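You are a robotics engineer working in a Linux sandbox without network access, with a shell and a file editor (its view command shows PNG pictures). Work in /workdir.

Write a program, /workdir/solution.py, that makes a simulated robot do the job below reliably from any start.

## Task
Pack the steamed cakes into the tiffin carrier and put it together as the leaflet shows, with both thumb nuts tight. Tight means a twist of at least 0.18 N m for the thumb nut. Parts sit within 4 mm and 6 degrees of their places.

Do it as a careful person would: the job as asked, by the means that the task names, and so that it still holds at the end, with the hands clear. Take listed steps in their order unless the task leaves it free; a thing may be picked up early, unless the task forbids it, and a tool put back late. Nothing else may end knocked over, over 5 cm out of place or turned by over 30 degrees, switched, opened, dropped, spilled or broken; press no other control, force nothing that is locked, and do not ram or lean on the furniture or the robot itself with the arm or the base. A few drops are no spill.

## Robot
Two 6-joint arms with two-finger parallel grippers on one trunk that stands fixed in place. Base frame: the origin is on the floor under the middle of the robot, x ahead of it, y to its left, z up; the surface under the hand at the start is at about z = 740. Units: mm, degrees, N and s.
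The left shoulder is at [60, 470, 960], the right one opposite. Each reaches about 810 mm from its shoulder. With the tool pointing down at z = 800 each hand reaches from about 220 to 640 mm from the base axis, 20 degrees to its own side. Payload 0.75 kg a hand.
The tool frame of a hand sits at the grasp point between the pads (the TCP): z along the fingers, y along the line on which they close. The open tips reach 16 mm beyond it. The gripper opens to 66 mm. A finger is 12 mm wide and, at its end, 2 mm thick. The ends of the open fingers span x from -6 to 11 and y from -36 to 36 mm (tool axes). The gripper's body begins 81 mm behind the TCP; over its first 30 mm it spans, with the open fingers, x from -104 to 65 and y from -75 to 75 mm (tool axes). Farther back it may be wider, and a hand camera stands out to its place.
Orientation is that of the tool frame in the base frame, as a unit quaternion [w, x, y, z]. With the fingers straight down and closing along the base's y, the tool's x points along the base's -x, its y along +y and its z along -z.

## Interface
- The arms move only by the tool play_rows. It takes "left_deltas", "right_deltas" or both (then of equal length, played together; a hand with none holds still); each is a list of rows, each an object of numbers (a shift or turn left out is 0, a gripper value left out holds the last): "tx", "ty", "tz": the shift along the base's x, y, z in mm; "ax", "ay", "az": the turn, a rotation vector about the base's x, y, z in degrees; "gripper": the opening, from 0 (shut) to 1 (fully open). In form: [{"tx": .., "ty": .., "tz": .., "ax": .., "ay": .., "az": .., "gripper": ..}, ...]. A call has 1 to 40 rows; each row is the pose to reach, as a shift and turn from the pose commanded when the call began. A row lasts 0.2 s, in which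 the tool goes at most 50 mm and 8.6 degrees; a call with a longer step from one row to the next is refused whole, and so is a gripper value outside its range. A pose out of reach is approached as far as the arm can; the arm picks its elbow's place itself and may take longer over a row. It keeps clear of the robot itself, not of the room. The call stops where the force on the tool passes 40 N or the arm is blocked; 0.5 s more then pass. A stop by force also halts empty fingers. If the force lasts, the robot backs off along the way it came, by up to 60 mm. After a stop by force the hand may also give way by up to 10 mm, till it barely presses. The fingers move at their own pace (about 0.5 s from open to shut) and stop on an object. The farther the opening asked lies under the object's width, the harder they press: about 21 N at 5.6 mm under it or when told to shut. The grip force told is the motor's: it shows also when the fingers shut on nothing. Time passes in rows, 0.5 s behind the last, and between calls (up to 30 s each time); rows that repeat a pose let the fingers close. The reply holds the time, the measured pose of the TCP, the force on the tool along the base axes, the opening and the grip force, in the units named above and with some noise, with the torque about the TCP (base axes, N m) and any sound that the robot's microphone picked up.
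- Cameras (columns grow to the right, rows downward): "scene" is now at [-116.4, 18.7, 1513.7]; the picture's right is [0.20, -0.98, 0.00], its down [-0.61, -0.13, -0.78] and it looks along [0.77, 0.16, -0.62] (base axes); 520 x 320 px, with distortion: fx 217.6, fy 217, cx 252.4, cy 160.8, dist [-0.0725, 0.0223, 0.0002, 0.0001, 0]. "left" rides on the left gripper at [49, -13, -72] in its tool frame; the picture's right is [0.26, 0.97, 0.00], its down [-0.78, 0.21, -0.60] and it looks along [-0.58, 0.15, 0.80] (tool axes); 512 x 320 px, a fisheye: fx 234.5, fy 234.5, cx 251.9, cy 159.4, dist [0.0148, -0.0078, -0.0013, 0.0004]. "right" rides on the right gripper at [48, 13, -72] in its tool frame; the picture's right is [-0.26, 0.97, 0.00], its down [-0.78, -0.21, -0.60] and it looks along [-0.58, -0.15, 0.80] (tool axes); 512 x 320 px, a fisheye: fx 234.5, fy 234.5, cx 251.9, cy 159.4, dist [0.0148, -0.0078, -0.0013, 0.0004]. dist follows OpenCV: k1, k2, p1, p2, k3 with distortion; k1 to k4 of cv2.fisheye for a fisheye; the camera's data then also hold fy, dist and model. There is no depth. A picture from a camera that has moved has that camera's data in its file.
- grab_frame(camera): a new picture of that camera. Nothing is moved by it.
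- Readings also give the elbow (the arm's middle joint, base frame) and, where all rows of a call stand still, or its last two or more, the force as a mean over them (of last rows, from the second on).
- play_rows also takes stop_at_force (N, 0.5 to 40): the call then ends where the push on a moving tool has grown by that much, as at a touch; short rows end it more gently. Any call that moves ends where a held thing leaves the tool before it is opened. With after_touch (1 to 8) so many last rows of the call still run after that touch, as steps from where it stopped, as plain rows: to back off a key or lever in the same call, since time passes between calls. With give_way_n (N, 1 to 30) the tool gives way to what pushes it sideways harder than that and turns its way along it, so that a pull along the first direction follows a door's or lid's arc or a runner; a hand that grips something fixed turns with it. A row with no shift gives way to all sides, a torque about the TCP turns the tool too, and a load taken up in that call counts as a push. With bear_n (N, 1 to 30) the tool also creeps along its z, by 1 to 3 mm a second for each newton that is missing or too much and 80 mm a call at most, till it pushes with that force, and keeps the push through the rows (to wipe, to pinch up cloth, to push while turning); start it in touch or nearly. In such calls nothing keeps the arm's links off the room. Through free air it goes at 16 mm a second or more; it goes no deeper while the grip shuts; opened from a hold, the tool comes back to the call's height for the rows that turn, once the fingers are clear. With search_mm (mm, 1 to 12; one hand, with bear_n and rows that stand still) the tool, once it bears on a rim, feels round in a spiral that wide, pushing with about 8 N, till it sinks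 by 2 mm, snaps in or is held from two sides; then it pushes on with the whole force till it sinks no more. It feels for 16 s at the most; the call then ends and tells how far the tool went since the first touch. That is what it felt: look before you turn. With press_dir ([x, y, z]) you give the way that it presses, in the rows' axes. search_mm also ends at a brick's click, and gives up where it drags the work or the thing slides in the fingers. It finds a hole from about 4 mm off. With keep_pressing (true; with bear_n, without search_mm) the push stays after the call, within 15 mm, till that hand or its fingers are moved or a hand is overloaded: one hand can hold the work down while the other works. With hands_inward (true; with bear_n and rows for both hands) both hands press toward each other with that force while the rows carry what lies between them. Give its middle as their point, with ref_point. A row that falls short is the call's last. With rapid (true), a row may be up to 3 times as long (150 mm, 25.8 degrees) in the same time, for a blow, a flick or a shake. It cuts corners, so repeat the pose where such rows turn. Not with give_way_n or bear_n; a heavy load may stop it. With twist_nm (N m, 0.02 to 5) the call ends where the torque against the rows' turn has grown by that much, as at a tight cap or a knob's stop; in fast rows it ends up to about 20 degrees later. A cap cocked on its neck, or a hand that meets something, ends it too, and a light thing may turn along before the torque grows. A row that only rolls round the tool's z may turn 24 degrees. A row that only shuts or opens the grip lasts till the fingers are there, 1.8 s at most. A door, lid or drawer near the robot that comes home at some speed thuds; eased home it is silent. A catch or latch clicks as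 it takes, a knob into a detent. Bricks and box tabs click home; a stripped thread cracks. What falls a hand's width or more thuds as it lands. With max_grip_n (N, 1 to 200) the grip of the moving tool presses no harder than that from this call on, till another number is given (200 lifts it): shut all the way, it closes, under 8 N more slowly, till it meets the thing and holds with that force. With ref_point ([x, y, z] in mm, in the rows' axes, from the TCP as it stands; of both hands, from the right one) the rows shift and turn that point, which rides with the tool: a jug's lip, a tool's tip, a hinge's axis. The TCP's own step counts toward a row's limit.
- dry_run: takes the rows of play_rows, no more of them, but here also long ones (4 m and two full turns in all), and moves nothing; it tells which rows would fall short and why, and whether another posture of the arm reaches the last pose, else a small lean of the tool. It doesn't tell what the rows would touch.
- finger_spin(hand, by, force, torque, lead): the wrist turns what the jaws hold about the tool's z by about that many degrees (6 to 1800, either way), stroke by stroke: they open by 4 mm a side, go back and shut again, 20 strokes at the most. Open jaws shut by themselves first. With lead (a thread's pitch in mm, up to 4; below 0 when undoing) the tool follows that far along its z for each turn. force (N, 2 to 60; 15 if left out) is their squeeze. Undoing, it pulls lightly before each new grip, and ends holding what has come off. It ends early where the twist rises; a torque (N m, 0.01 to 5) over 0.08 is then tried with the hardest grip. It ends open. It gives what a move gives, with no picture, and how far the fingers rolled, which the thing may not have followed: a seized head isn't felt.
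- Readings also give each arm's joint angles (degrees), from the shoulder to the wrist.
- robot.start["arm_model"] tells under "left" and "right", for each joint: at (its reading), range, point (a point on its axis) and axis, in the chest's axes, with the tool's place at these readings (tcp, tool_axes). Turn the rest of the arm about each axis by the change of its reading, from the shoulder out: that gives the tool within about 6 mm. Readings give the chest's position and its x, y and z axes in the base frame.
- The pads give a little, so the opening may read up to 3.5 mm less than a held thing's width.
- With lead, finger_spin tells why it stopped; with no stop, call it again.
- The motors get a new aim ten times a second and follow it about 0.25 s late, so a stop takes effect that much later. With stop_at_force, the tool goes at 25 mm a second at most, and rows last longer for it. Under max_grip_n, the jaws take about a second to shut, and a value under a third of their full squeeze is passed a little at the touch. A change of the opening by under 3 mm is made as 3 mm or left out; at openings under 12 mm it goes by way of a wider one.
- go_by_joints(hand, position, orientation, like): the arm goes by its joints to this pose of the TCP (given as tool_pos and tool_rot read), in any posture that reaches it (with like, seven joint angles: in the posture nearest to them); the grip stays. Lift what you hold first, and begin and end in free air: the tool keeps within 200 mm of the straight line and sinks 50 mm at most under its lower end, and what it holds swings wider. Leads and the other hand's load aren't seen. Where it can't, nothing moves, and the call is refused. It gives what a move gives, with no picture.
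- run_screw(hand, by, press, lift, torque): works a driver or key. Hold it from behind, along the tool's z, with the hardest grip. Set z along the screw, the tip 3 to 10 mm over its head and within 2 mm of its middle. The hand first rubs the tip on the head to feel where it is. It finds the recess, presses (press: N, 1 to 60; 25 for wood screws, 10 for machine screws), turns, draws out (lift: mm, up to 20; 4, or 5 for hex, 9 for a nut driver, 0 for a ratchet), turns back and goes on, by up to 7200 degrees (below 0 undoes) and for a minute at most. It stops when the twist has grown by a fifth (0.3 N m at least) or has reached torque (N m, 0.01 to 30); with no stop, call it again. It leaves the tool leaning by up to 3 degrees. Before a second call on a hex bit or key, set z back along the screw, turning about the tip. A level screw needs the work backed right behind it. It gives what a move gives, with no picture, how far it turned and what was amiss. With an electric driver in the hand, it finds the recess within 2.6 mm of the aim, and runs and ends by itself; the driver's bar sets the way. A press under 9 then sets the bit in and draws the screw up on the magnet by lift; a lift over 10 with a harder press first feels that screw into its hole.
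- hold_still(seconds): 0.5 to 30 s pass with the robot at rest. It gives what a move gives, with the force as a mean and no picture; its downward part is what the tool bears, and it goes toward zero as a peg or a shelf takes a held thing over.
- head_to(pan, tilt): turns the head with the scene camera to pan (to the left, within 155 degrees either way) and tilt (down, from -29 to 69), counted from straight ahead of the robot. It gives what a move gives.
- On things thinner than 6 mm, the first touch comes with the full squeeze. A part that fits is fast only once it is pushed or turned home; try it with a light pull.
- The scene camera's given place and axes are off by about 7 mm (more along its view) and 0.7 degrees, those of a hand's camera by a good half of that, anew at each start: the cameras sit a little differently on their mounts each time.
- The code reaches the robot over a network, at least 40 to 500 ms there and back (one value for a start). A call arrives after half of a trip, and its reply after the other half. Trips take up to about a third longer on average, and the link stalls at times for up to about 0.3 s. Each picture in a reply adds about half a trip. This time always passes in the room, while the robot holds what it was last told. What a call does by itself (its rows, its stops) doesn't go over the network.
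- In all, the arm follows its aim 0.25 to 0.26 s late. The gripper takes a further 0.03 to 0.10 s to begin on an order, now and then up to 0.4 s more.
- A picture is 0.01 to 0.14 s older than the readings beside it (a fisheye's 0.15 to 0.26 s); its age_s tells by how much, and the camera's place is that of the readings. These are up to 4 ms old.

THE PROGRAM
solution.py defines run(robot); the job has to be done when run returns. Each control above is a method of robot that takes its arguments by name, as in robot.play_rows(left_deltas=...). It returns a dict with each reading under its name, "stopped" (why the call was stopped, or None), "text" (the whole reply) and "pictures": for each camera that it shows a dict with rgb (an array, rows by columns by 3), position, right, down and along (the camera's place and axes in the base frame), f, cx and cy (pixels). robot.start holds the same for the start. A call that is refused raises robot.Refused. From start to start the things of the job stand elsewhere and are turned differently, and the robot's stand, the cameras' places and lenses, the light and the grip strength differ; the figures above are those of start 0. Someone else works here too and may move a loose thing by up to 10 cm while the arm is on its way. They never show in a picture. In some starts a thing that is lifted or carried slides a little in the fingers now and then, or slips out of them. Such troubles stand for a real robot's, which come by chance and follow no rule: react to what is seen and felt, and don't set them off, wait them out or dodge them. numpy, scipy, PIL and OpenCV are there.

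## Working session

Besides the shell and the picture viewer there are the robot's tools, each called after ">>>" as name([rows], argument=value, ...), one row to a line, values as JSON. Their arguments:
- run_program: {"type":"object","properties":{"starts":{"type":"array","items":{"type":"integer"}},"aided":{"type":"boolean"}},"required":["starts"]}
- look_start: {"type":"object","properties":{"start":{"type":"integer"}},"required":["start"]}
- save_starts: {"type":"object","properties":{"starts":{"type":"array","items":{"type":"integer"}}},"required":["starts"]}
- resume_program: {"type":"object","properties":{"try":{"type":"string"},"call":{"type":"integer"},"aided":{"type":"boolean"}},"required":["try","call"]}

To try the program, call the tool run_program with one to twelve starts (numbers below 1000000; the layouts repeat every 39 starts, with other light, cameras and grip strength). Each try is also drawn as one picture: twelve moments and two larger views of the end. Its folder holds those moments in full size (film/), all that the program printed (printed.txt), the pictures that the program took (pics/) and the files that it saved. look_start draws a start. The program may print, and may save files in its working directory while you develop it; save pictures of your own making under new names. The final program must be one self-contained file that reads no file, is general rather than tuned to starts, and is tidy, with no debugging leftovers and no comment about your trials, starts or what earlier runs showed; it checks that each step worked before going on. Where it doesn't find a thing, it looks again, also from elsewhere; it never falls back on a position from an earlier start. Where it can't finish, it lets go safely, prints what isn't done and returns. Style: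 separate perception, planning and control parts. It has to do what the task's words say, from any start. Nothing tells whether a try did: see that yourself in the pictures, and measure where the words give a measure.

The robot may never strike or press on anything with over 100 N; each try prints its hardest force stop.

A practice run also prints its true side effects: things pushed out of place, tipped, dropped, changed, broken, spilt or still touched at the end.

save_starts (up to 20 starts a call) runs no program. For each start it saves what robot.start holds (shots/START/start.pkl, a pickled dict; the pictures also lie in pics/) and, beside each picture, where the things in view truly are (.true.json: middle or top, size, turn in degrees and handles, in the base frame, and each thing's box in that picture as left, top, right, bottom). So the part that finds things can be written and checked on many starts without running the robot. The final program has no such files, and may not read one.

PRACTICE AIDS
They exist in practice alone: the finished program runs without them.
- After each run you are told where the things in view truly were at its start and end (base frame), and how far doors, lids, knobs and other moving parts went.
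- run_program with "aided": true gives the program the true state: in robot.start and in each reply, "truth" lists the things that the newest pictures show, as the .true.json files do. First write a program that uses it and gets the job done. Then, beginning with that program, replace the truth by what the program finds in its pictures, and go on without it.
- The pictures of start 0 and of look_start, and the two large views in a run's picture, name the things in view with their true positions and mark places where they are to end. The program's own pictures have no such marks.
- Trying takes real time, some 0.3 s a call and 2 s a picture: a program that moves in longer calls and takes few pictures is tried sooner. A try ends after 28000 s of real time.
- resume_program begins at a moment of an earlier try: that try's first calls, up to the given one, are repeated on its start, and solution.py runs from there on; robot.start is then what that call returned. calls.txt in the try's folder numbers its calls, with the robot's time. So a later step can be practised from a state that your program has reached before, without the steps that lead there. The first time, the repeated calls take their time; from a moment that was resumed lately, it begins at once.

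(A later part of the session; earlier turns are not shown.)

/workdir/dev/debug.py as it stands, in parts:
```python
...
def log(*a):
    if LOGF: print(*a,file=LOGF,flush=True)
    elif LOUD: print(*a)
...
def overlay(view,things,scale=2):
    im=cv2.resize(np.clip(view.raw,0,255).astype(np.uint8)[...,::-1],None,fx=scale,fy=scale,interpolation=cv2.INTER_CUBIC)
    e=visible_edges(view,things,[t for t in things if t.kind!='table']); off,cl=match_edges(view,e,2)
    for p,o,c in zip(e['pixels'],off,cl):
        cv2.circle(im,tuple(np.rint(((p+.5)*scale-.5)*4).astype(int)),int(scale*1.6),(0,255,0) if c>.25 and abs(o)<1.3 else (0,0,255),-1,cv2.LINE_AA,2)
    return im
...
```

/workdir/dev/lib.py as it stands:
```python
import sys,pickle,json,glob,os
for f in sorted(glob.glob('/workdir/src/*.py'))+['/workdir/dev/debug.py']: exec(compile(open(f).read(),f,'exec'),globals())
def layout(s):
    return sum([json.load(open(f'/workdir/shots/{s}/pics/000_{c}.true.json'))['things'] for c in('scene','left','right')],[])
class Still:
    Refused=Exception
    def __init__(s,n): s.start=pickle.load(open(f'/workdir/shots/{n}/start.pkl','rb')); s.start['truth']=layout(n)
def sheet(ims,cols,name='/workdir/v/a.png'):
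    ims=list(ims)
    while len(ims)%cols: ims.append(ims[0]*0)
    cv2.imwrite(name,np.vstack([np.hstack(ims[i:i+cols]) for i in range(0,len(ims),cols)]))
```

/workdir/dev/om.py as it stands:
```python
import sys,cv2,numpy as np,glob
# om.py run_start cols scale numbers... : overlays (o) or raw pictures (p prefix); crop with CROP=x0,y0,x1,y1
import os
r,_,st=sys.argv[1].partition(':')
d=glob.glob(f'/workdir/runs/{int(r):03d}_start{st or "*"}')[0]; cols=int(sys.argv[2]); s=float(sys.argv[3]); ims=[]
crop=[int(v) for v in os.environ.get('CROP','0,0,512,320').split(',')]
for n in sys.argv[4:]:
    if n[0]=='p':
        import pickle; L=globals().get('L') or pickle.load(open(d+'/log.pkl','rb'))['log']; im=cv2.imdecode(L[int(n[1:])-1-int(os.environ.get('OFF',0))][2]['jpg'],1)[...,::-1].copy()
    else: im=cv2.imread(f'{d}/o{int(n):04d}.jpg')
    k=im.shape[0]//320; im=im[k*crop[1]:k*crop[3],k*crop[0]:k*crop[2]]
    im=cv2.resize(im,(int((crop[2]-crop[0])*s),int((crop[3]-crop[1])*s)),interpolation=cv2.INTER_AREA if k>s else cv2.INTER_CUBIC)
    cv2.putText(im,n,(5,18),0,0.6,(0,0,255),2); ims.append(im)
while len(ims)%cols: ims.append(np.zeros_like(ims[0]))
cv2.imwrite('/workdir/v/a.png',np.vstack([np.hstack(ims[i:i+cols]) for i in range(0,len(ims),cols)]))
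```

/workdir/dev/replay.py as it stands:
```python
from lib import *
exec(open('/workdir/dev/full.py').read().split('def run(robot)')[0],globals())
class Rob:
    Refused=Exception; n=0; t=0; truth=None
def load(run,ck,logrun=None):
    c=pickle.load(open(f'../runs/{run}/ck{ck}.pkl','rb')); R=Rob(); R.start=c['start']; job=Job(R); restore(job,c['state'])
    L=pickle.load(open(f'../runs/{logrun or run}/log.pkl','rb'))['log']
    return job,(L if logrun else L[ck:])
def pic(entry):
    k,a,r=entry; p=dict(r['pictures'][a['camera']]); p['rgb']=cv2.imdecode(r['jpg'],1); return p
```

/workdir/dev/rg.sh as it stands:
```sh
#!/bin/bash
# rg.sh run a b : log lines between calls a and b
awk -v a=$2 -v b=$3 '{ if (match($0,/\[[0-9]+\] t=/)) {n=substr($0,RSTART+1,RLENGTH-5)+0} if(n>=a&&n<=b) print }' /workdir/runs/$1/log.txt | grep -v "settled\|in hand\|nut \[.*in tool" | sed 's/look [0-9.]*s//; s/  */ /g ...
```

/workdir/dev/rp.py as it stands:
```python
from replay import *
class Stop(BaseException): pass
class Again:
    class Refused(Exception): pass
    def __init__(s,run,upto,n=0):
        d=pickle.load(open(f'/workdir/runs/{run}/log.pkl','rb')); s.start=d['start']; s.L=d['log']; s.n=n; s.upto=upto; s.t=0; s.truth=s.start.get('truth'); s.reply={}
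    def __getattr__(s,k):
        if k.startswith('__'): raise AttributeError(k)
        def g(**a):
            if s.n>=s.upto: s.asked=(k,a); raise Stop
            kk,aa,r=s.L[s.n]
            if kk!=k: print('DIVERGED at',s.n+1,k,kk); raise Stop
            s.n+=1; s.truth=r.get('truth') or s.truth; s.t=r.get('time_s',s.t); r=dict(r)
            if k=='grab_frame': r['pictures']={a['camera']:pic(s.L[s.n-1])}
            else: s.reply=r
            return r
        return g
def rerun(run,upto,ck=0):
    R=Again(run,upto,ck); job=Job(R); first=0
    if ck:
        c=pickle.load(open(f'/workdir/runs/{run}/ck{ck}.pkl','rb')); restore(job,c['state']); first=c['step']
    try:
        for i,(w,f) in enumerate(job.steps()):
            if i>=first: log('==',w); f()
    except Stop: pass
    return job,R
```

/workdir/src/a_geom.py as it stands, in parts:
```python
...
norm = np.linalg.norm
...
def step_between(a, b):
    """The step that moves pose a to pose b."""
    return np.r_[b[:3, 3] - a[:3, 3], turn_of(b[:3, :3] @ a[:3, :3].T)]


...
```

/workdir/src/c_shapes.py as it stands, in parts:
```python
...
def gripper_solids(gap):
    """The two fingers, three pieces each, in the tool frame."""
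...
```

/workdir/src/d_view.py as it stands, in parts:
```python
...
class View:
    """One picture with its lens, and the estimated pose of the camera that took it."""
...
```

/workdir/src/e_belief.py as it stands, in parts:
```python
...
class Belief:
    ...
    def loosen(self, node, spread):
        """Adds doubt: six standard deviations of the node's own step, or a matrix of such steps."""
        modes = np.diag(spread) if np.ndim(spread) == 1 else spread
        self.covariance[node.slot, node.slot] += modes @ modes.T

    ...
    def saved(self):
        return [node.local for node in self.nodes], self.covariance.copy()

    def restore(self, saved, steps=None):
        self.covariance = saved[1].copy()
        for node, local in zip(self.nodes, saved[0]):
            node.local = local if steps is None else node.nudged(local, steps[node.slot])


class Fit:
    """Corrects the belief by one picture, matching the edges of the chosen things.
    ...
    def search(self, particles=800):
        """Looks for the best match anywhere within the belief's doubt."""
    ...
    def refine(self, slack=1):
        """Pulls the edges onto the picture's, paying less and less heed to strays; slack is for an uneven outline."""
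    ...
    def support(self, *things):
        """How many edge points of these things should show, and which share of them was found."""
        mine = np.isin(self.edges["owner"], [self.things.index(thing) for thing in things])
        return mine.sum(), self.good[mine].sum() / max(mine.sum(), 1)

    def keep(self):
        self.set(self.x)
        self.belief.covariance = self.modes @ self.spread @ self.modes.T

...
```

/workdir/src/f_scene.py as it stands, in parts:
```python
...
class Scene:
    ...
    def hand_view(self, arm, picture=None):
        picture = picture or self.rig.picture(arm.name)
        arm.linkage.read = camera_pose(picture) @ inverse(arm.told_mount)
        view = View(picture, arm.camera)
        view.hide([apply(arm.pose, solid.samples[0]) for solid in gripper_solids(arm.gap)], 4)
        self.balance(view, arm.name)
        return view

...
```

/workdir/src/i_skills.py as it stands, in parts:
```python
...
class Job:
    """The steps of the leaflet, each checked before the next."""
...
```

```bash
cd /workdir; dev/rg.sh 030_start213 181 199 210;  python3 - <<'EOF'
import pickle
d=pickle.load(open('/workdir/runs/030_start213/log.pkl','rb')); last=None
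for n,(k,a,r) in enumerate(d['log'][:230]):
    c=[(x['centre'][:2],x['yaw']) for x in r.get('truth') or [] if 'frame' in x['name']]
    if c and (last is None or abs(c[0][0][0]-last[0][0][0])+abs(c[0][0][1]-last[0][0][1])>4): print(n+1,k,c); last=c
EOF
cd dev; python3 om.py 030:213 3 0.8 183 185 187 189 198 200
```

```text
 [183] t=443 frame 108 0.66 true[ 9 -11 0] dyaw -1; yellow pan 595 0.89 true[ 9 -10 0] dyaw -1; BAD [('pink cake', 42, 0.43)]
 SITS yellow pan off [ 0.2 0.9 -0.4] tilt 0.2 true[ 9 -10 0] dyaw -1
== put a brown cake in the yellow pan [183] t=443
 PLAN brown cake [302.9 329.7 753.8] yaw -116.8 tilt 80.8 left pick -> park [390.1 457.6 751.7] yaw 30.0 tilt 9.0 cost 61.4 lean 26>46 (1.0s)
 [186] t=454 brown cake 169 0.37 true[-191 -226 -3] tilt 81/80; BAD [('board', 109, 0.32), ('pink pan', 250, 0.24)]
PRINT Trying again: the brown cake is not where it was.
 [188] t=459 BAD [('board', 93, 0.4), ('frame', 126, 0.15), ('green pan', 125, 0.38), ('yellow pan', 112, 0.32)]
 FOUND pink pan [393.9 313. 749. ] yaw -89.6 tilt 0.0 true[11 6 0] dyaw -2
 [190] t=462 BAD [('board', 88, 0.4), ('frame', 129, 0.2), ('green pan', 123, 0.34), ('yellow pan', 107, 0.33)]
 FOUND brown cake [550.5 280.6 782.9] yaw -137.4 tilt 73.6 true[ 49 -268 28] tilt 74/80
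 PLAN brown cake [550.5 280.6 782.9] yaw -137.4 tilt 73.6 left pick -> park [427.7 455.3 749. ] yaw 60.0 tilt 0.0 cost 65.6 lean 42>33 (1.2s)
 [192] t=467 brown cake 40 0.53 true[ 54 -271 28] tilt 74/80; BAD [('pink pan', 235, 0.32)]
PRINT Trying again: the fingers missed the brown cake.
 PLAN brown cake [555.9 278.1 782.8] yaw -137.7 tilt 74.4 left pick -> park [427.7 455.4 749. ] yaw 60.0 tilt 0.0 cost 65.9 lean 41>33 (1.0s)
1 play_rows [([550.0, 85.0], -90.0)]
78 play_rows [([544.0, 150.0], -89.0)]
80 play_rows [([540.0, 214.0], -90.0)]
82 play_rows [([538.0, 278.0], -91.0)]
84 play_rows [([537.0, 325.0], -90.0)]
86 play_rows [([536.0, 329.0], -91.0)]
193 play_rows [([545.0, 331.0], -88.0)]
194 play_rows [([553.0, 344.0], -89.0)]
197 play_rows [([550.0, 356.0], -91.0)][ WARN:0@0.015] global loadsave.cpp:275 findDecoder imread_('/workdir/runs/030_start213/o0185.jpg'): can't open/read file: check file path/integrity
Traceback (most recent call last):
  File "/workdir/dev/om.py", line 11, in <module>
    k=im.shape[0]//320; im=im[k*crop[1]:k*crop[3],k*crop[0]:k*crop[2]]
      ^^^^^^^^
AttributeError: 'NoneType' object has no attribute 'shape'
```

```bash
cd /workdir; grep -n "FOUND brown\|FOUND pink pan" runs/030_start213/log.txt | cut -c1-150; dev/rg.sh 030_start213 0 12 200 | grep "t=" ; cd dev; python3 om.py 030:213 3 0.8 186 188 190 192 4 6
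```

```text
8:     FOUND brown cake [ 601.6 -291.2  749. ] yaw -0.0 tilt 0.0 true[  2 -11   0] tilt 0/0
18:     FOUND pink pan [381.8 306.6 749. ] yaw -87.8 tilt 0.0 true[-1  0  0] tilt 0/0 dyaw 0
22:     FOUND pink pan [382.2 284.5 749. ] yaw -86.7 tilt 0.0 true[ -1 -22   0] tilt 0/0 dyaw 1
39:     FOUND brown cake [301.9 331.6 757.4] yaw -125.9 tilt 78.0 true[-192 -224    1] tilt 78/80
50:     FOUND pink pan [387.7 311.2 749. ] yaw -88.4 tilt 0.0 true[5 4 0] tilt 0/0 dyaw -0
196:     FOUND pink pan [393.9 313.  749. ] yaw -89.6 tilt 0.0 true[11  6  0] tilt 0/0 dyaw -2
198:     FOUND brown cake [550.5 280.6 782.9] yaw -137.4 tilt 73.6 true[  49 -268   28] tilt 74/80
207:     FOUND pink pan [392.3 298.7 749. ] yaw -88.8 tilt 0.0 true[ 9 -8  0] tilt 0/0 dyaw -1
208:     FOUND brown cake [499.2 510.  756.9] yaw 93.0 tilt 79.6 true[ 13 -10   0] tilt 80/80
== find the things [0] t=0
 [0] t=0 
 [0] t=0 
 [2] t=14 BAD [('cover', 50, 0.2), ('brown cake', 30, 0.1)]
 [4] t=26 BAD [('cover', 59, 0.39), ('green cake', 38, 0.37)]
 [6] t=33 
 [8] t=39 
 [10] t=45 BAD [('board', 105, 0.3), ('cover', 38, 0.24), ('brown cake', 39, 0.18), ('green cake', 43, 0.23), ('nut', 29, 0.34)]
 [12] t=49 BAD [('nut', 27, 0.07)]
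```

View /workdir/v/a.png

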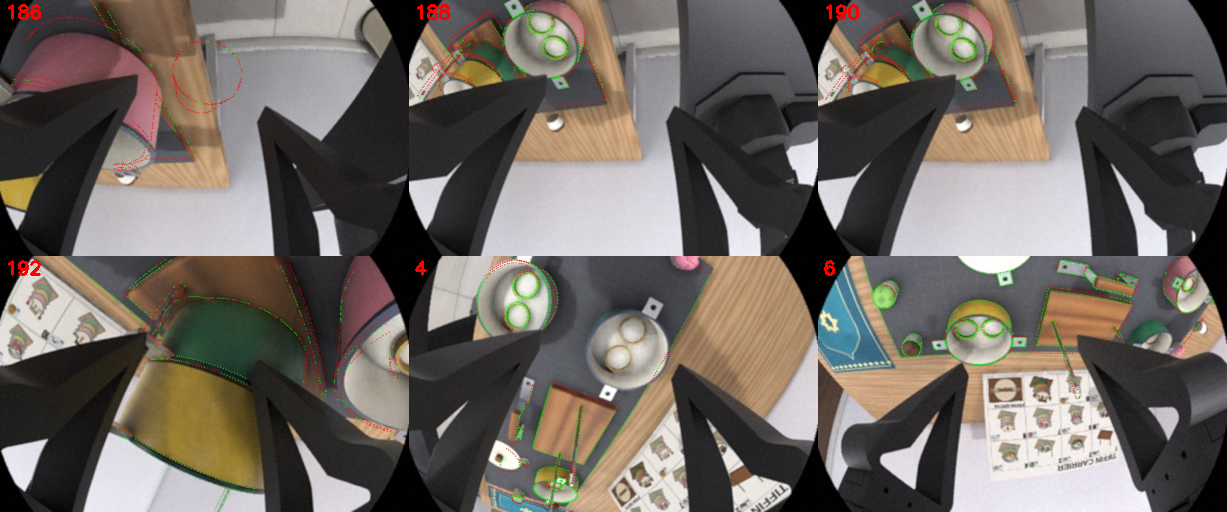

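```bash
cd /workdir; cat > dev/t34.py <<'EOF'
import re,sys,glob
for f in sorted(sum([glob.glob(f'/workdir/runs/{r}_*/log.txt') for r in sys.argv[1:]],[])):
    out=[]; ph=[]; n=0
    for l in open(f):
        m=re.search(r'\[(\d+)\] t=',l)
        if m: n=int(m[1])
        if 'BAD' in l:
            b=[x for x in eval(l.split('BAD ')[1]) if x[1]>80 and x[2]<.41]
            if len(b)>=2: out.append(f"{n}:"+'+'.join(x[0][:2] for x in b))
        m=re.search(r'FOUND (.*?) \[.*true\[([^\]]*)\]',l)
        if m and sum(float(v)**2 for v in m[2].split())>40**2: ph.append(f'{n}:{m[1]}')
    print(f.split('/')[-2][:3],f.split('/')[-2][9:],' '.join(out[:14]),'PHANTOM' if ph else '',*ph)
EOF
python3 dev/t34.py 025 030
```

```text
025 118  
025 122  
025 125  
025 133  
025 135 606:fr+ye+pi 615:fr+gr 621:fr+gr 627:fr+gr 702:fr+ye+pi 704:fr+gr+ye+pi 706:fr+gr+ye 710:gr+ye+pi+ha 
025 136  
025 139  
025 142  
025 147  
025 150  
025 151 167:fr+co+gr 172:fr+co+gr 222:bo+ye 
025 154 568:bo+co 
030 196  
030 200  
030 203  
030 211  
030 213 17:fr+ye 22:fr+ye+pi 186:bo+pi 188:bo+fr+gr+ye 190:bo+fr+gr+ye 200:fr+gr+ye 205:fr+gr 211:fr+gr 220:fr+gr 224:fr+gr PHANTOM 27:brown cake 190:brown cake
030 214  PHANTOM 0:nut
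030 217  PHANTOM 2:cover
030 219  
030 223  
030 225  
030 229  
030 232  
```

```bash
cd /workdir; dev/rg.sh 030_start213 12 30 230 | grep "t=\|FOUND\|PLAN"; cd dev; cat > t35.py <<'EOF'
from rp import *
import replay as _r,lib as _l,io,contextlib; _r.DRAW=_l.DRAW=False
run_,n,ck=sys.argv[1],int(sys.argv[2]),int(sys.argv[3])
with contextlib.redirect_stdout(io.StringIO()): job,R=rerun(run_,n-1,ck)
e=R.L[n-1]; arm=getattr(job.rig,e[1]['camera']); sc=job.scene; b=sc.belief; view=sc.hand_view(arm,pic(e))
print(R.n,arm.name,'joints',arm.linkage.joints,'err',arm.linkage.local,'sd',np.sqrt(np.diag(b.covariance)[arm.linkage.slot]),'cam',step_between(arm.told_mount,arm.camera.local))
firm=[t for t in sc.things if t is not sc.table]; ims=[]
for wide in ([0]*6,[3,3,3,1,1,1],[6,6,6,2,2,2]):
    s=b.saved(); p=arm.pose; b.loosen(arm.hand,wide); f=Fit(b,view,sc.things,firm).search().refine()
    print(wide,len(f.good),f.good.mean().round(2),step_between(p,arm.pose),[(t.kind[:4],int(f.support(t)[0]),round(float(f.support(t)[1]),2)) for t in firm if f.support(t)[0]>40]); ims.append(overlay(view,sc.things,1)); b.restore(s)
sheet(ims,3)
EOF
export OMP_NUM_THREADS=1; python3 t35.py 030_start213 17 0; python3 t35.py 030_start213 186 183;  python3 t35.py 030_start213 188 183
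```

```text
 [12] t=49 BAD [('nut', 27, 0.07)]
 [14] t=53 
 FOUND nut [347.6 39.9 749. ] yaw -0.0 tilt 0.0 true[ 1 -11 0]
 [17] t=62 BAD [('frame', 223, 0.37), ('yellow pan', 95, 0.16), ('handle', 153, 0.43), ('brown cake', 23, 0.09), ('pink cake', 53, 0.36), ('green cake', 47, 0.34)]
 FOUND cover [ 395.1 -101.6 749. ] yaw -164.9 tilt 0.0 true[-1 7 0] dyaw -1
 FOUND nut [347.3 57.7 749. ] yaw 0.0 tilt 0.0 true[0 7 0]
 [20] t=73 BAD [('nut', 29, 0.24), ('nut', 25, 0.44)]
 FOUND cover [ 394.4 -119.9 749. ] yaw -165.3 tilt 0.0 true[ -2 -11 0] dyaw -1
 [22] t=78 BAD [('frame', 217, 0.3), ('yellow pan', 197, 0.2), ('pink pan', 243, 0.14), ('brown cake', 21, 0.14), ('pink cake', 40, 0.35), ('green cake', 40, 0.38), ('nut', 31, 0.35), ('nut', 24, 0.21)]
 FOUND cover [ 394.9 -100.6 749. ] yaw -164.9 tilt 0.0 true[-1 8 0] dyaw -1
 FOUND green pan [578.8 306.3 749. ] yaw -91.0 tilt 0.0 true[4 3 0] dyaw -1
 [25] t=89 BAD [('board', 57, 0.25), ('cover', 78, 0.37), ('pink cake', 61, 0.11)]
 [27] t=95 
 FOUND brown cake [301.9 331.6 757.4] yaw -125.9 tilt 78.0 true[-192 -224 1] tilt 78/80
 [29] t=99 BAD [('pink cake', 39, 0.23)]
16 left joints [ 45.8  33.1  55.9   5.4  92.6 -51.9] err [ 1.4 -2.7  3.9 -1.6 -6.  -1.5] sd [0.2 0.3 0.5 0.2 0.4 0.3] cam [-6.4  3.1 13.9  0.  -0.2 -0.3]
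[0, 0, 0, 0, 0, 0] 952 0.35 [-1.5 -1.   0.3 -0.2  0.1 -0.1] [('boar', 148, 0.67), ('fram', 219, 0.37), ('cove', 178, 0.16), ('yell', 94, 0.17), ('hand', 148, 0.44), ('pink', 53, 0.43), ('gree', 47, 0.36)]
[3, 3, 3, 1, 1, 1] 892 0.85 [ -3.3 -16.1  -2.4  -0.9  -0.4  -0.5] [('boar', 147, 0.96), ('fram', 198, 0.83), ('cove', 186, 0.88), ('yell', 84, 0.7), ('hand', 111, 0.95), ('pink', 57, 0.6), ('gree', 49, 0.65), ('nut', 41, 0.95)]
[6, 6, 6, 2, 2, 2] 895 0.85 [ -3.6 -16.5  -2.4  -0.8  -0.4  -0.4] [('boar', 147, 0.96), ('fram', 198, 0.83), ('cove', 184, 0.89), ('yell', 86, 0.7), ('hand', 112, 0.95), ('pink', 58, 0.62), ('gree', 50, 0.66), ('nut', 41, 0.98)]
185 left joints [ 50.2  20.9 120.2 -22.8  63.3 133.4] err [ 1.7 -1.2  1.8 -1.3 -5.7 -1.8] sd [0.1 0.1 0.1 0.1 0.1 0.1] cam [-6.4  3.1 14.   0.  -0.2 -0.3]
[0, 0, 0, 0, 0, 0] 541 0.23 [-0.7 -0.2 -1.7 -0.   0.1 -0. ] [('boar', 108, 0.28), ('pink', 249, 0.24), ('brow', 184, 0.18)]
[3, 3, 3, 1, 1, 1] 547 0.52 [-0.5 -9.6 -1.3 -0.4  0.7 -0.3] [('boar', 114, 0.52), ('pink', 262, 0.76), ('brow', 171, 0.15)]
[6, 6, 6, 2, 2, 2] 548 0.5 [ -0.6 -10.1  -1.3  -0.4   0.7  -0.1] [('boar', 115, 0.52), ('pink', 264, 0.73), ('brow', 169, 0.13)]
187 left joints [ 57.1  -6.3 113.4 -16.2  88.3 124.5] err [ 1.7 -1.2  1.8 -1.3 -5.7 -1.8] sd [0.1 0.1 0.1 0.1 0.1 0.1] cam [-6.4  3.1 14.   0.  -0.2 -0.3]
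[0, 0, 0, 0, 0, 0] 924 0.25 [-0.6  0.6  0.1 -0.  -0.   0.2] [('boar', 91, 0.38), ('fram', 126, 0.16), ('gree', 124, 0.38), ('yell', 113, 0.34), ('pink', 470, 0.2)]
[3, 3, 3, 1, 1, 1] 898 0.74 [ -2.1 -10.1   2.4  -0.9   0.   -0.1] [('boar', 98, 0.76), ('fram', 116, 0.78), ('gree', 115, 0.47), ('yell', 96, 0.73), ('pink', 473, 0.8)]
[6, 6, 6, 2, 2, 2] 893 0.74 [ -2.1 -11.1   2.4  -0.8   0.    0.1] [('boar', 97, 0.77), ('fram', 117, 0.78), ('gree', 111, 0.5), ('yell', 95, 0.73), ('pink', 473, 0.79)]
```

```bash
cd /workdir/dev; cat > t36.py <<'EOF'
from rp import *
import replay as _r,lib as _l; _r.DRAW=_l.DRAW=False
ims=[]; A=[]
for d in sorted(glob.glob('/workdir/runs/030_*')+glob.glob('/workdir/runs/025_*')):
    R=Rob(); R.start=pickle.load(open(d+'/log.pkl','rb'))['start']; s=d[-3:]
    for wide in (0,1):
        job=Job(R); sc=job.scene
        for arm in job.rig.arms:
            sc.belief.loosen(arm.camera,wide*np.r_[6*arm.told_mount[:3,2],0,0,0][:,None])
            arm.hand.solids=gripper_solids(arm.gap); v=View(R.start['pictures'][arm.name],arm.camera); f=Fit(sc.belief,v,[arm.hand],[arm.hand]).search().refine(); f.keep()
            e=arm.told_mount[:3,:3].T@step_between(arm.told_mount,arm.camera.local)[:3]
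            s+=f' | {e} {f.good.mean():.2f}'
            if wide: A.append(e)
    if '213' in s or norm(e)>9: print(s)
print(np.std(A,0),np.abs(A).max(0))
EOF
OMP_NUM_THREADS=1 python3 t36.py
```

```text
136 | [-1.2  0.6 -4.9] 0.81 | [0.3 1.  9.1] 0.82 | [-1.2  0.6 -4.9] 0.82 | [0.3 1.  9.2] 0.82
213 | [ 1.4 -2.7 15.3] 0.97 | [-0.2 -0.4 -3. ] 0.82 | [ 1.4 -2.8 15.4] 0.97 | [-0.2 -0.4 -3. ] 0.82
[2.4 1.9 5. ] [ 6.2  4.3 15.4]
```

```bash
cd /workdir; ls; ls dev old; wc -l src/*.py; cat dev/mk.sh
```

```text
__pycache__
dev
old
pics
runs
shots
solution.py
src
start0
v
dev:
ba.py
base.py
colours.json
colours_new.json
debug.py
e1.py
e2.py
fake.py
fitfinger.py
fitfinger2.py
full.py
jr.py
kin.py
lay.py
learncol.py
lg.sh
lib.py
map.py
mk.sh
mkck.py
mont.py
o0000.jpg
o0034.jpg
o0038.jpg
o0043.jpg
om.py
poses005.pkl
replay.py
rg.sh
rp.py
rs.sh
sag.py
sag2.py
sag3.py
shapes0.py
t1.py
t10.py
t11.py
t12.py
t13.py
t14.py
t15.py
t16.py
t17.py
t18.py
t19.py
t2.py
t20.py
t21.py
t22.py
t23.py
t24.py
t25.py
t26.py
t27.py
t28.py
t29.py
t3.py
t30.py
t31.py
t32.py
t33.py
t34.py
t35.py
t36.py
t4.py
t5.py
t6.py
t7.py
t8.py
t9.py
thr.sh
tq.py
tr.py
two.sh
up.py
x1.py
x2.py
x3.py
x4.py
x5.py
x6.py
x7.py
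x8.py

old:
a_geom.py
b_solids.py
d_view.py
lib.py
shapes0.py
src_v10
src_v2
src_v3
src_v4
src_v5
src_v6
src_v7
src_v8
src_v9
   173 src/a_geom.py
   120 src/b_solids.py
    88 src/c_shapes.py
   220 src/d_view.py
   238 src/e_belief.py
   350 src/f_scene.py
   466 src/g_plan.py
   161 src/h_control.py
   547 src/i_skills.py
  2363 total
#!/bin/bash
cd /workdir; cat src/*.py "$@" > solution.py
```

```bash
cd /workdir; cat src/f_scene.py
```

```text
class Finder:
    """Finds things anywhere in one picture, among the colours that the known things do not explain."""

    TELLS = {"frame": ["wood"], "cover": ["cover"], "handle": ["knob"], "nut": ["brass", "tipped brass"],
             **{kind: ["enamel"] for kind in PANS}, **{kind: [kind] for kind in CAKES}}
    # By family: the height of what shows best, its least area, and how far off its middle may seem.
    MARKS = {"frame": (BASE_TOP, 4000, 60), "pan": (PAN_HEIGHT, 2500, 36), "cover": (PLATE, 3000, 36),
             "handle": (55, 400, 18), "cake": (31, 120, 10), "nut": (10, 100, 8)}
    FLOORS = {"pan": (PLATE, 48), "cover": (PLATE, 80), "frame": (BASE_TOP, 85)}    # height and radius

    def __init__(self, scene, view):
        self.scene, self.view, self.eye = scene, view, view.pose[:3, 3]
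        self.explain()

    def explain(self):
        """Works out how far off the known things are in each pixel, and how badly they suit its colour."""
        view, size = self.view, self.view.free.shape[::-1]
        pixels = view.grid[::2, ::2]
        depth, _, material = cast(self.scene.things, self.eye, view.rays(pixels.reshape(-1, 2) + 0.5))
        self.depth, material = (cv2.resize(np.float32(a).reshape(pixels.shape[:2]), size, interpolation=cv2.INTER_NEAREST)
                                for a in (np.minimum(depth, 2000), material))
        self.unexplained = np.full(view.free.shape, MISFIT, np.float32)
        for index in np.unique(material).astype(int):
            near = cv2.dilate(np.uint8(material == index), np.ones((3, 3), np.uint8)) > 0
            self.unexplained[near] = np.minimum(self.unexplained, view.misfit(index))[near]

    def patches(self, thing):
        """The middle pixels of the largest unexplained patches of the thing's colour."""
        misfit = np.min([self.view.misfit(MATERIAL[name]) for name in self.TELLS[thing.kind]], 0)
        mask = np.uint8((misfit < 5) & (misfit < self.unexplained - 2) & (self.depth < 600) & self.view.shows(self.view.grid))
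        count, labels, _, middles = cv2.connectedComponentsWithStats(cv2.morphologyEx(mask, cv2.MORPH_OPEN, np.ones((3, 3))))
        areas = np.bincount(labels.ravel(), (self.depth.ravel() / self.view.focal[0]) ** 2, count)
        least = self.MARKS[thing.family][1]
        return [middles[k] for k in np.argsort(-areas) if k and least < areas[k] < 22 * least][:4]

    def lead(self, thing):
        """What shows best of a thing and its riders."""
        broad = [rider for rider in self.scene.group(thing) if rider.family in ("pan", "cover")]
        return max(broad, key=lambda rider: rider.place[2], default=thing)

    def guesses(self, thing, pixel):
        """Poses in which the thing could rest behind that pixel."""
        lead = self.lead(thing)
        mark = self.MARKS[lead.family][0] + lead.place[2] - thing.place[2]
        if not thing.small:
            x, y, _ = self.view.on_plane(pixel, BOARD_Z + mark)
            standing = [flat_pose(x, y, self.scene.ground([x, y, 0]), yaw) for yaw in range(-180, 0, 10)]
            lying = about(2, np.arange(0, 360, 10)) @ about(0, 92.5) if thing.family == "handle" else ()
            return standing + [self.rested(thing, rotation, pixel, mark) for rotation in lying]
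        floors = [other.place[2] + self.FLOORS[other.family][0] for other in self.scene.things
                  if other.family in self.FLOORS and self.FLOORS[other.family][1] > norm(
                      self.view.on_plane(pixel, other.place[2] + self.FLOORS[other.family][0] + mark)[:2] - other.place[:2])]
        near_step = floors or abs(self.scene.inset(self.view.on_plane(pixel, BOARD_Z + mark))) < 24
        tilts = {"cake": (80, 20), "nut": (90, 20, 48)}[thing.family][:3 if near_step else 1]
        turns = [np.eye(3), about(1, 180)] + [about(2, a) @ about(1, t) for t in tilts for a in range(0, 360, 30)]
        return [self.rested(thing, rotation, pixel, mark, max(floors, default=None)) for rotation in turns]

    def rested(self, thing, rotation, pixel, mark, floor=None):
        """The thing so turned, resting on a floor or the ground, with the mark on its axis behind the pixel."""
        at = pose((0, 0, floor or BOARD_Z), rotation)
        for _ in range(3):
            at = shifted(at, self.view.on_plane(pixel, apply(at, mark * UP)[2]) - apply(at, mark * UP))
            points = apply(at, SKINS[thing.kind])
            at = raised(at, ((floor or self.scene.ground(points)) - points[:, 2]).max())
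        return at

    def threaded(self, thing):
        """Poses in which a thing that was last over the rods could hang on them."""
        if not self.scene.on_rods(thing, 70):
            return []
        frame = self.scene.frame.pose
        x = np.sign(apply(inverse(frame), thing.place)[0]) * SPAN * thing.small
        caught = THREAD_END - (PAN_HEIGHT - PLATE) * (thing.family == "pan") + 10 * thing.small
        return [frame @ pose((x, 0, z)) for z in (LEVELS[thing.kind], caught)]

    def surface(self, thing):
        """Points of the thing and its riders that face the camera, their materials, and the pixels each stands for."""
        outline = self.view.project(apply(thing.pose, SKINS[thing.kind][::7]))
        low, high = outline.min(0) - 2, outline.max(0) + 2
        step = np.sqrt(np.prod(high - low) / 600)
        rays = self.view.rays(np.stack(np.meshgrid(*map(np.arange, low, high, (step, step))), -1).reshape(-1, 2))
        depth, _, material = cast(self.scene.group(thing), self.eye, rays)
        hit = np.isfinite(depth)
        return self.eye + depth[hit, None] * rays[hit], material[hit], step ** 2

    def compare(self, points, materials):
        """For each point: whether it would show, its misfit, and by how much that is the better one."""
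        pixels = self.view.project(points)
        shown = self.view.shows(pixels) & (norm(points - self.eye, axis=-1) < self.view.sample(pixels, self.depth) + 12)
        misfit = self.view.misfit_at(pixels, materials)
        return shown, misfit, shown * (self.view.sample(pixels, self.unexplained) - misfit)

    def slide(self, thing, at):
        """The best pose beside a guess, and its score."""
        thing.local = at
        points, materials, area = self.surface(thing)
        reach = self.MARKS[thing.family][2]
        steps = np.linspace(-reach, reach, 7 if reach < 20 else 13)
        shifts = np.array(list(itertools.product(steps, steps, [0])))
        scores = area * self.compare(points + shifts[:, None], materials)[2].sum(1)
        return scores.max() * (1 if tilt_of(at) < 1 else 0.93), shifted(at, shifts[scores.argmax()])

    def proofs(self, thing):
        """The materials that have to show; pans differ only by the colour of their walls."""
        alike = thing.family == "pan" and sum(other.family == "pan" for other in self.scene.missing) > 1
        return [thing.kind] if alike else self.TELLS[self.lead(thing).kind]

    def trial(self, thing, at, hanging):
        """Fits the thing from a guess; gives the fit, undone, and a score that is 0 if it does not convince."""
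        loose = tilt_of(at) > 1
        spread = thing.spread(3, 2, 10, 10) if loose else thing.spread(3 if thing.small else 6, yaw=5)
        self.scene.belief.put(thing, at, thing.spread(2, 4, 4, 2) if hanging else spread)
        group = self.scene.group(thing)
        fit = Fit(self.scene.belief, self.view, self.scene.things + group, group).search().refine()
        count, share = fit.support(*group)
        points, materials, area = self.surface(thing)
        shown, misfit, gain = self.compare(points, materials)
        own = shown & np.isin(materials, [MATERIAL[name] for name in self.proofs(thing)])
        least_share, least_gain = (0.68, 2.5) if thing.small else (0.55, 1.5)
        good = count >= 14 and share > least_share and shown.mean() > (0.3 if hanging else 0.5) and area * own.sum() > 25
        good = good and np.median(misfit[own]) < 4 and gain[shown].mean() > least_gain
        good = good and apply(inverse(self.scene.board.pose), thing.place)[1] < BOARD_HALF[1] + 35
        fit.undo()
        return (area * gain.sum() * (0.93 if loose else 1) * share ** 0.5 if good else 0), fit

    def candidates(self, thing):
        """Groups of likely poses, and whether the thing hangs on the rods in them."""
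        yield self.threaded(thing), True
        for pixel in self.patches(self.lead(thing)):
            slid = sorted((self.slide(thing, at) for at in self.guesses(thing, pixel)), key=lambda entry: -entry[0])
            yield [at for score, at in slid[:4 if thing.kind in TIPPED_SOLIDS else 2] if score > 0.75 * abs(slid[0][0])], False

    def find(self, thing):
        """Tells whether the thing, which is not among the known ones, was found."""
        last = thing.local
        for poses, hanging in self.candidates(thing):
            score, fit = max((self.trial(thing, at, hanging) for at in poses), key=lambda entry: entry[0], default=(0, None))
            if score:
                fit.keep()
                self.scene.accept(thing)
                self.explain()
                return True
        thing.local = last
        return False


class Scene:
    """The things on the table, and the looks that keep their poses up to date."""

    KINDS = ("board", "table", "frame", "cover") + PANS + ("handle",) + 2 * CAKES + 2 * ("nut",)

    def __init__(self, rig):
        self.rig, self.belief = rig, rig.belief
        self.stock = [self.belief.add(Thing(kind), np.zeros(6)) for kind in self.KINDS]
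        self.board, self.table, self.frame = self.stock[:3]
        self.table.parent = self.board
        self.gains, self.seen = {}, {}

    @property
    def things(self):
        return [thing for thing in self.stock if thing.found]

    @property
    def missing(self):
        return [thing for thing in self.stock if not thing.found and thing.parent is None]

    def group(self, thing):
        return [other for other in self.stock if other.rides_on(thing)]

    def accept(self, thing):
        for member in self.group(thing):
            member.found = True

    def forget(self, thing):
        self.belief.put(thing, thing.pose, np.zeros(6))
        for member in self.group(thing):
            member.found = False

    def inset(self, points):
        """How far inside the board's outline the points lie."""
        return (BOARD_HALF - np.abs(apply(inverse(self.board.pose), points)[..., :2])).min(-1)

    def ground(self, points):
        return np.where(self.inset(points) > 0, BOARD_Z, TABLE_Z)

    def on_rods(self, thing, above=3):
        """Whether a part of the carrier is over its place, and at most that far above the tips of the rods."""
        x, y, z = apply(inverse(self.frame.pose), thing.place)
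        over = thing.kind in LEVELS and np.hypot(abs(x) - SPAN * thing.small, y) < 12
        return over and BASE_TOP - 5 < z < ROD_TOP + above

    def find_board(self, picture):
        """Finds the dark board on the wooden table in a picture of the scene camera."""
        view = View(picture, Node(camera_pose(picture)))
        edge = np.linspace(-0.95, 0.95, 20)
        border = np.array([p for s in SIDES for t in edge for p in ((t, s), (s, t))])
        rings = [np.c_[border * BOARD_HALF + (np.abs(border) == 1) * border * off, np.zeros(len(border))]
                 for off in (14, -10, -50)]
        middles = np.array(list(itertools.product(range(340, 660, 7), range(-150, 500, 7), [BOARD_Z])))
        best = (-np.inf, None)
        for yaw in NOMINAL_YAW + np.arange(-12, 13, 2):
            outside, inside, within = (view.sample(view.project(middles[:, None] + ring @ about(2, yaw).T), view.warmth)
                                       for ring in rings)
            scores = (np.clip(outside - inside, 0, 0.1) - np.clip(-within - 0.07, 0, 0.2)).mean(1)
            best = max(best, (scores.max(), flat_pose(*middles[scores.argmax()], yaw)), key=lambda entry: entry[0])
        if best[0] > 0.02:
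            self.belief.put(self.board, best[1], self.board.spread(14, yaw=1.5))
            self.accept(self.board)
        return self.board.found

    def find_mount(self, arm, picture):
        """Places a hand's camera on its mount by the outlines of the fingers."""
        arm.hand.solids = gripper_solids(arm.gap)
        Fit(self.belief, View(picture, arm.camera), [arm.hand], [arm.hand]).search().refine().keep()

    def hand_view(self, arm, picture=None):
        picture = picture or self.rig.picture(arm.name)
        arm.linkage.read = camera_pose(picture) @ inverse(arm.told_mount)
        view = View(picture, arm.camera)
        view.hide([apply(arm.pose, solid.samples[0]) for solid in gripper_solids(arm.gap)], 4)
        self.balance(view, arm.name)
        return view

    def balance(self, view, name):
        """Scales the colours so that the work board is of its usual grey."""
        pixels = view.grid[4::8, 4::8].reshape(-1, 2)
        pixels = pixels[view.shows(pixels)]
        material = cast(self.things, view.pose[:3, 3], view.rays(pixels))[2]
        colours = view.sample(pixels[material == MATERIAL["board"]], view.raw)
        colours = colours[np.ptp(colours, axis=1) < 0.3 * colours.max(1)]
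        if len(colours) > 60:
            self.gains[name] = 80 / np.maximum(np.median(colours, 0), 20)
        view.image = view.raw * np.float32(self.gains.get(name, 0.8))

    def look(self, arm, *focus, picture=None):
        """Corrects the belief by a picture of that hand; tells whether the things in focus showed."""
        return self.correct(self.hand_view(arm, picture), focus)

    def correct(self, view, focus):
        for thing in self.things[2:]:
            if thing.parent is None:
                self.belief.loosen(thing, thing.spread(0.25, yaw=0.15))
            elif thing.parent is self.frame and not thing.small:
                home = flat_pose(0, 0, LEVELS[thing.kind], 180 * round(yaw_of(thing.local) / 180))
                self.belief.relax(thing, home, thing.spread(1, 0.6, 1, 0.6), 0.85)
        self.register(view, [thing for thing in self.things if thing is not self.table
                             and not any(map(thing.rides_on, focus))])
        for thing in focus:
            self.track(view, thing, focus)
        for thing in self.things[2:]:
            if thing.parent is None and self.in_sight(thing) and not self.shows(thing) and (thing in focus or self.belied(thing)):
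                self.find_again(view, thing)
        if self.missing:
            finder = Finder(self, view)
            for thing in self.missing:
                finder.find(thing)
        return all(map(self.shows, focus))

    def inspect(self, arm, thing):
        """A close look that also questions which way up a small thing lies; tells whether the thing showed."""
        view = self.hand_view(arm)
        shown = self.correct(view, [thing])
        doubtful = thing.hold == "leg" or thing.small and (tilt_of(thing.pose) > 1 or self.inset(thing.place) < 15)
        if doubtful and self.seen[thing][0] < np.inf:
            self.find_again(view, thing)
        if thing.parent is None and thing.family == "nut" and abs(thing.pose[2, 2]) > 0.95:
            over = pose(apply(thing.pose, NUT_HEIGHT * UP), about(1, 180 * (thing.pose[2, 2] > 0)))
            self.question(view, thing, [over], "hole")
        if thing.parent is None and thing.family in ("pan", "cover") and self.evidence(view, thing, "steel")[0] < 0.55:
            self.question(view, thing, thing.pose @ pose(rotation=about(2, np.arange(15, 180, 15))), "steel")
        return shown or self.shows(thing)

    def evidence(self, view, thing, material, at=None):
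        """Fits the thing from its pose or another; gives the share of a material's edges that are found, and the fit."""
        before = self.belief.saved()
        if at is not None:
            self.belief.put(thing, at, thing.spread(3, yaw=6))
        fit = Fit(self.belief, view, self.things, [thing]).search().refine()
        self.belief.restore(before)
        found = fit.good[(fit.edges["material"] == MATERIAL[material]).any(1)]
        return found.sum() / max(len(found), 15), fit

    def question(self, view, thing, rivals, material):
        """Takes on a rival pose if it suits the edges of a telling material better.

        The lugs tell how a round part is turned, and the hole which way up a nut stands.
        """
        share, fit = max((self.evidence(view, thing, material, at) for at in rivals), key=lambda entry: entry[0])
        if share > self.evidence(view, thing, material)[0] + 0.2 and fit.support(thing)[1] > 0.6:
            fit.keep()
            self.seen[thing] = fit.support(thing)

    def register(self, view, firm):
        """Fits the camera to the things that are where they were."""
        self.seen = {}
        for _ in range(3):
            if not firm:
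                return
            fit = Fit(self.belief, view, self.things, firm).search().refine()
            self.seen.update({thing: fit.support(thing) for thing in firm})
            good = [thing for thing in firm if self.seen[thing][1] >= 0.4]
            if all(thing in good or self.seen[thing][0] < 6 for thing in firm):
                fit.keep()
                return
            fit.undo()
            firm = good

    def track(self, view, thing, focus):
        """Fits one thing, with those that ride on it, near where it is thought to be."""
        group = [member for member in self.group(thing) if member is thing or member not in focus]
        easily_mistaken = thing.parent is not None and (thing.family == "cake" or thing.small and thing.parent is self.frame)
        for wider in (0,) if easily_mistaken else (0, 1):
            before = self.belief.saved()
            self.belief.loosen(thing, wider * (thing.spread(5, 5, 8, 8) if thing.parent else thing.spread(8, yaw=6)))
            fit = Fit(self.belief, view, self.things, group)
            fit = fit.refine(slack=4) if thing.held and thing.family == "cake" else fit.search().refine()
            self.seen[thing] = fit.support(*group)
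            if self.shows(thing):
                fit.keep()
                return
            self.belief.restore(before)
            if not self.in_sight(thing):
                return

    def find_again(self, view, thing):
        """Looks all over the picture for a thing that is not where it was; it is left there if that fails."""
        before = self.belief.saved()
        self.forget(thing)
        if Finder(self, view).find(thing):
            self.seen[thing] = (np.inf, 1)
        else:
            self.belief.restore(before)
            self.accept(thing)

    def shows(self, thing):
        """Whether the last picture bore the thing out; a cake's outline is vague in the fingers and in a pan."""
        count, share = self.seen.get(thing, (0, 0))
        vague = thing.family == "cake" and thing.parent is not None
        return count >= 12 and share > (0.33 if vague else 0.4 if count > 150 and thing is self.frame else 0.5)

    def in_sight(self, thing):
        """Whether enough of the thing lay in the last picture to tell it from others."""
        return self.seen.get(thing, (0, 0))[0] > (80 if thing is self.frame else 20)

    def belied(self, thing):
        """Whether the last picture should have shown the thing well, and did not."""
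        count, share = self.seen.get(thing, (0, 0))
        return count > 30 and share < (0.3 if self.in_sight(thing) else 0.15)
```

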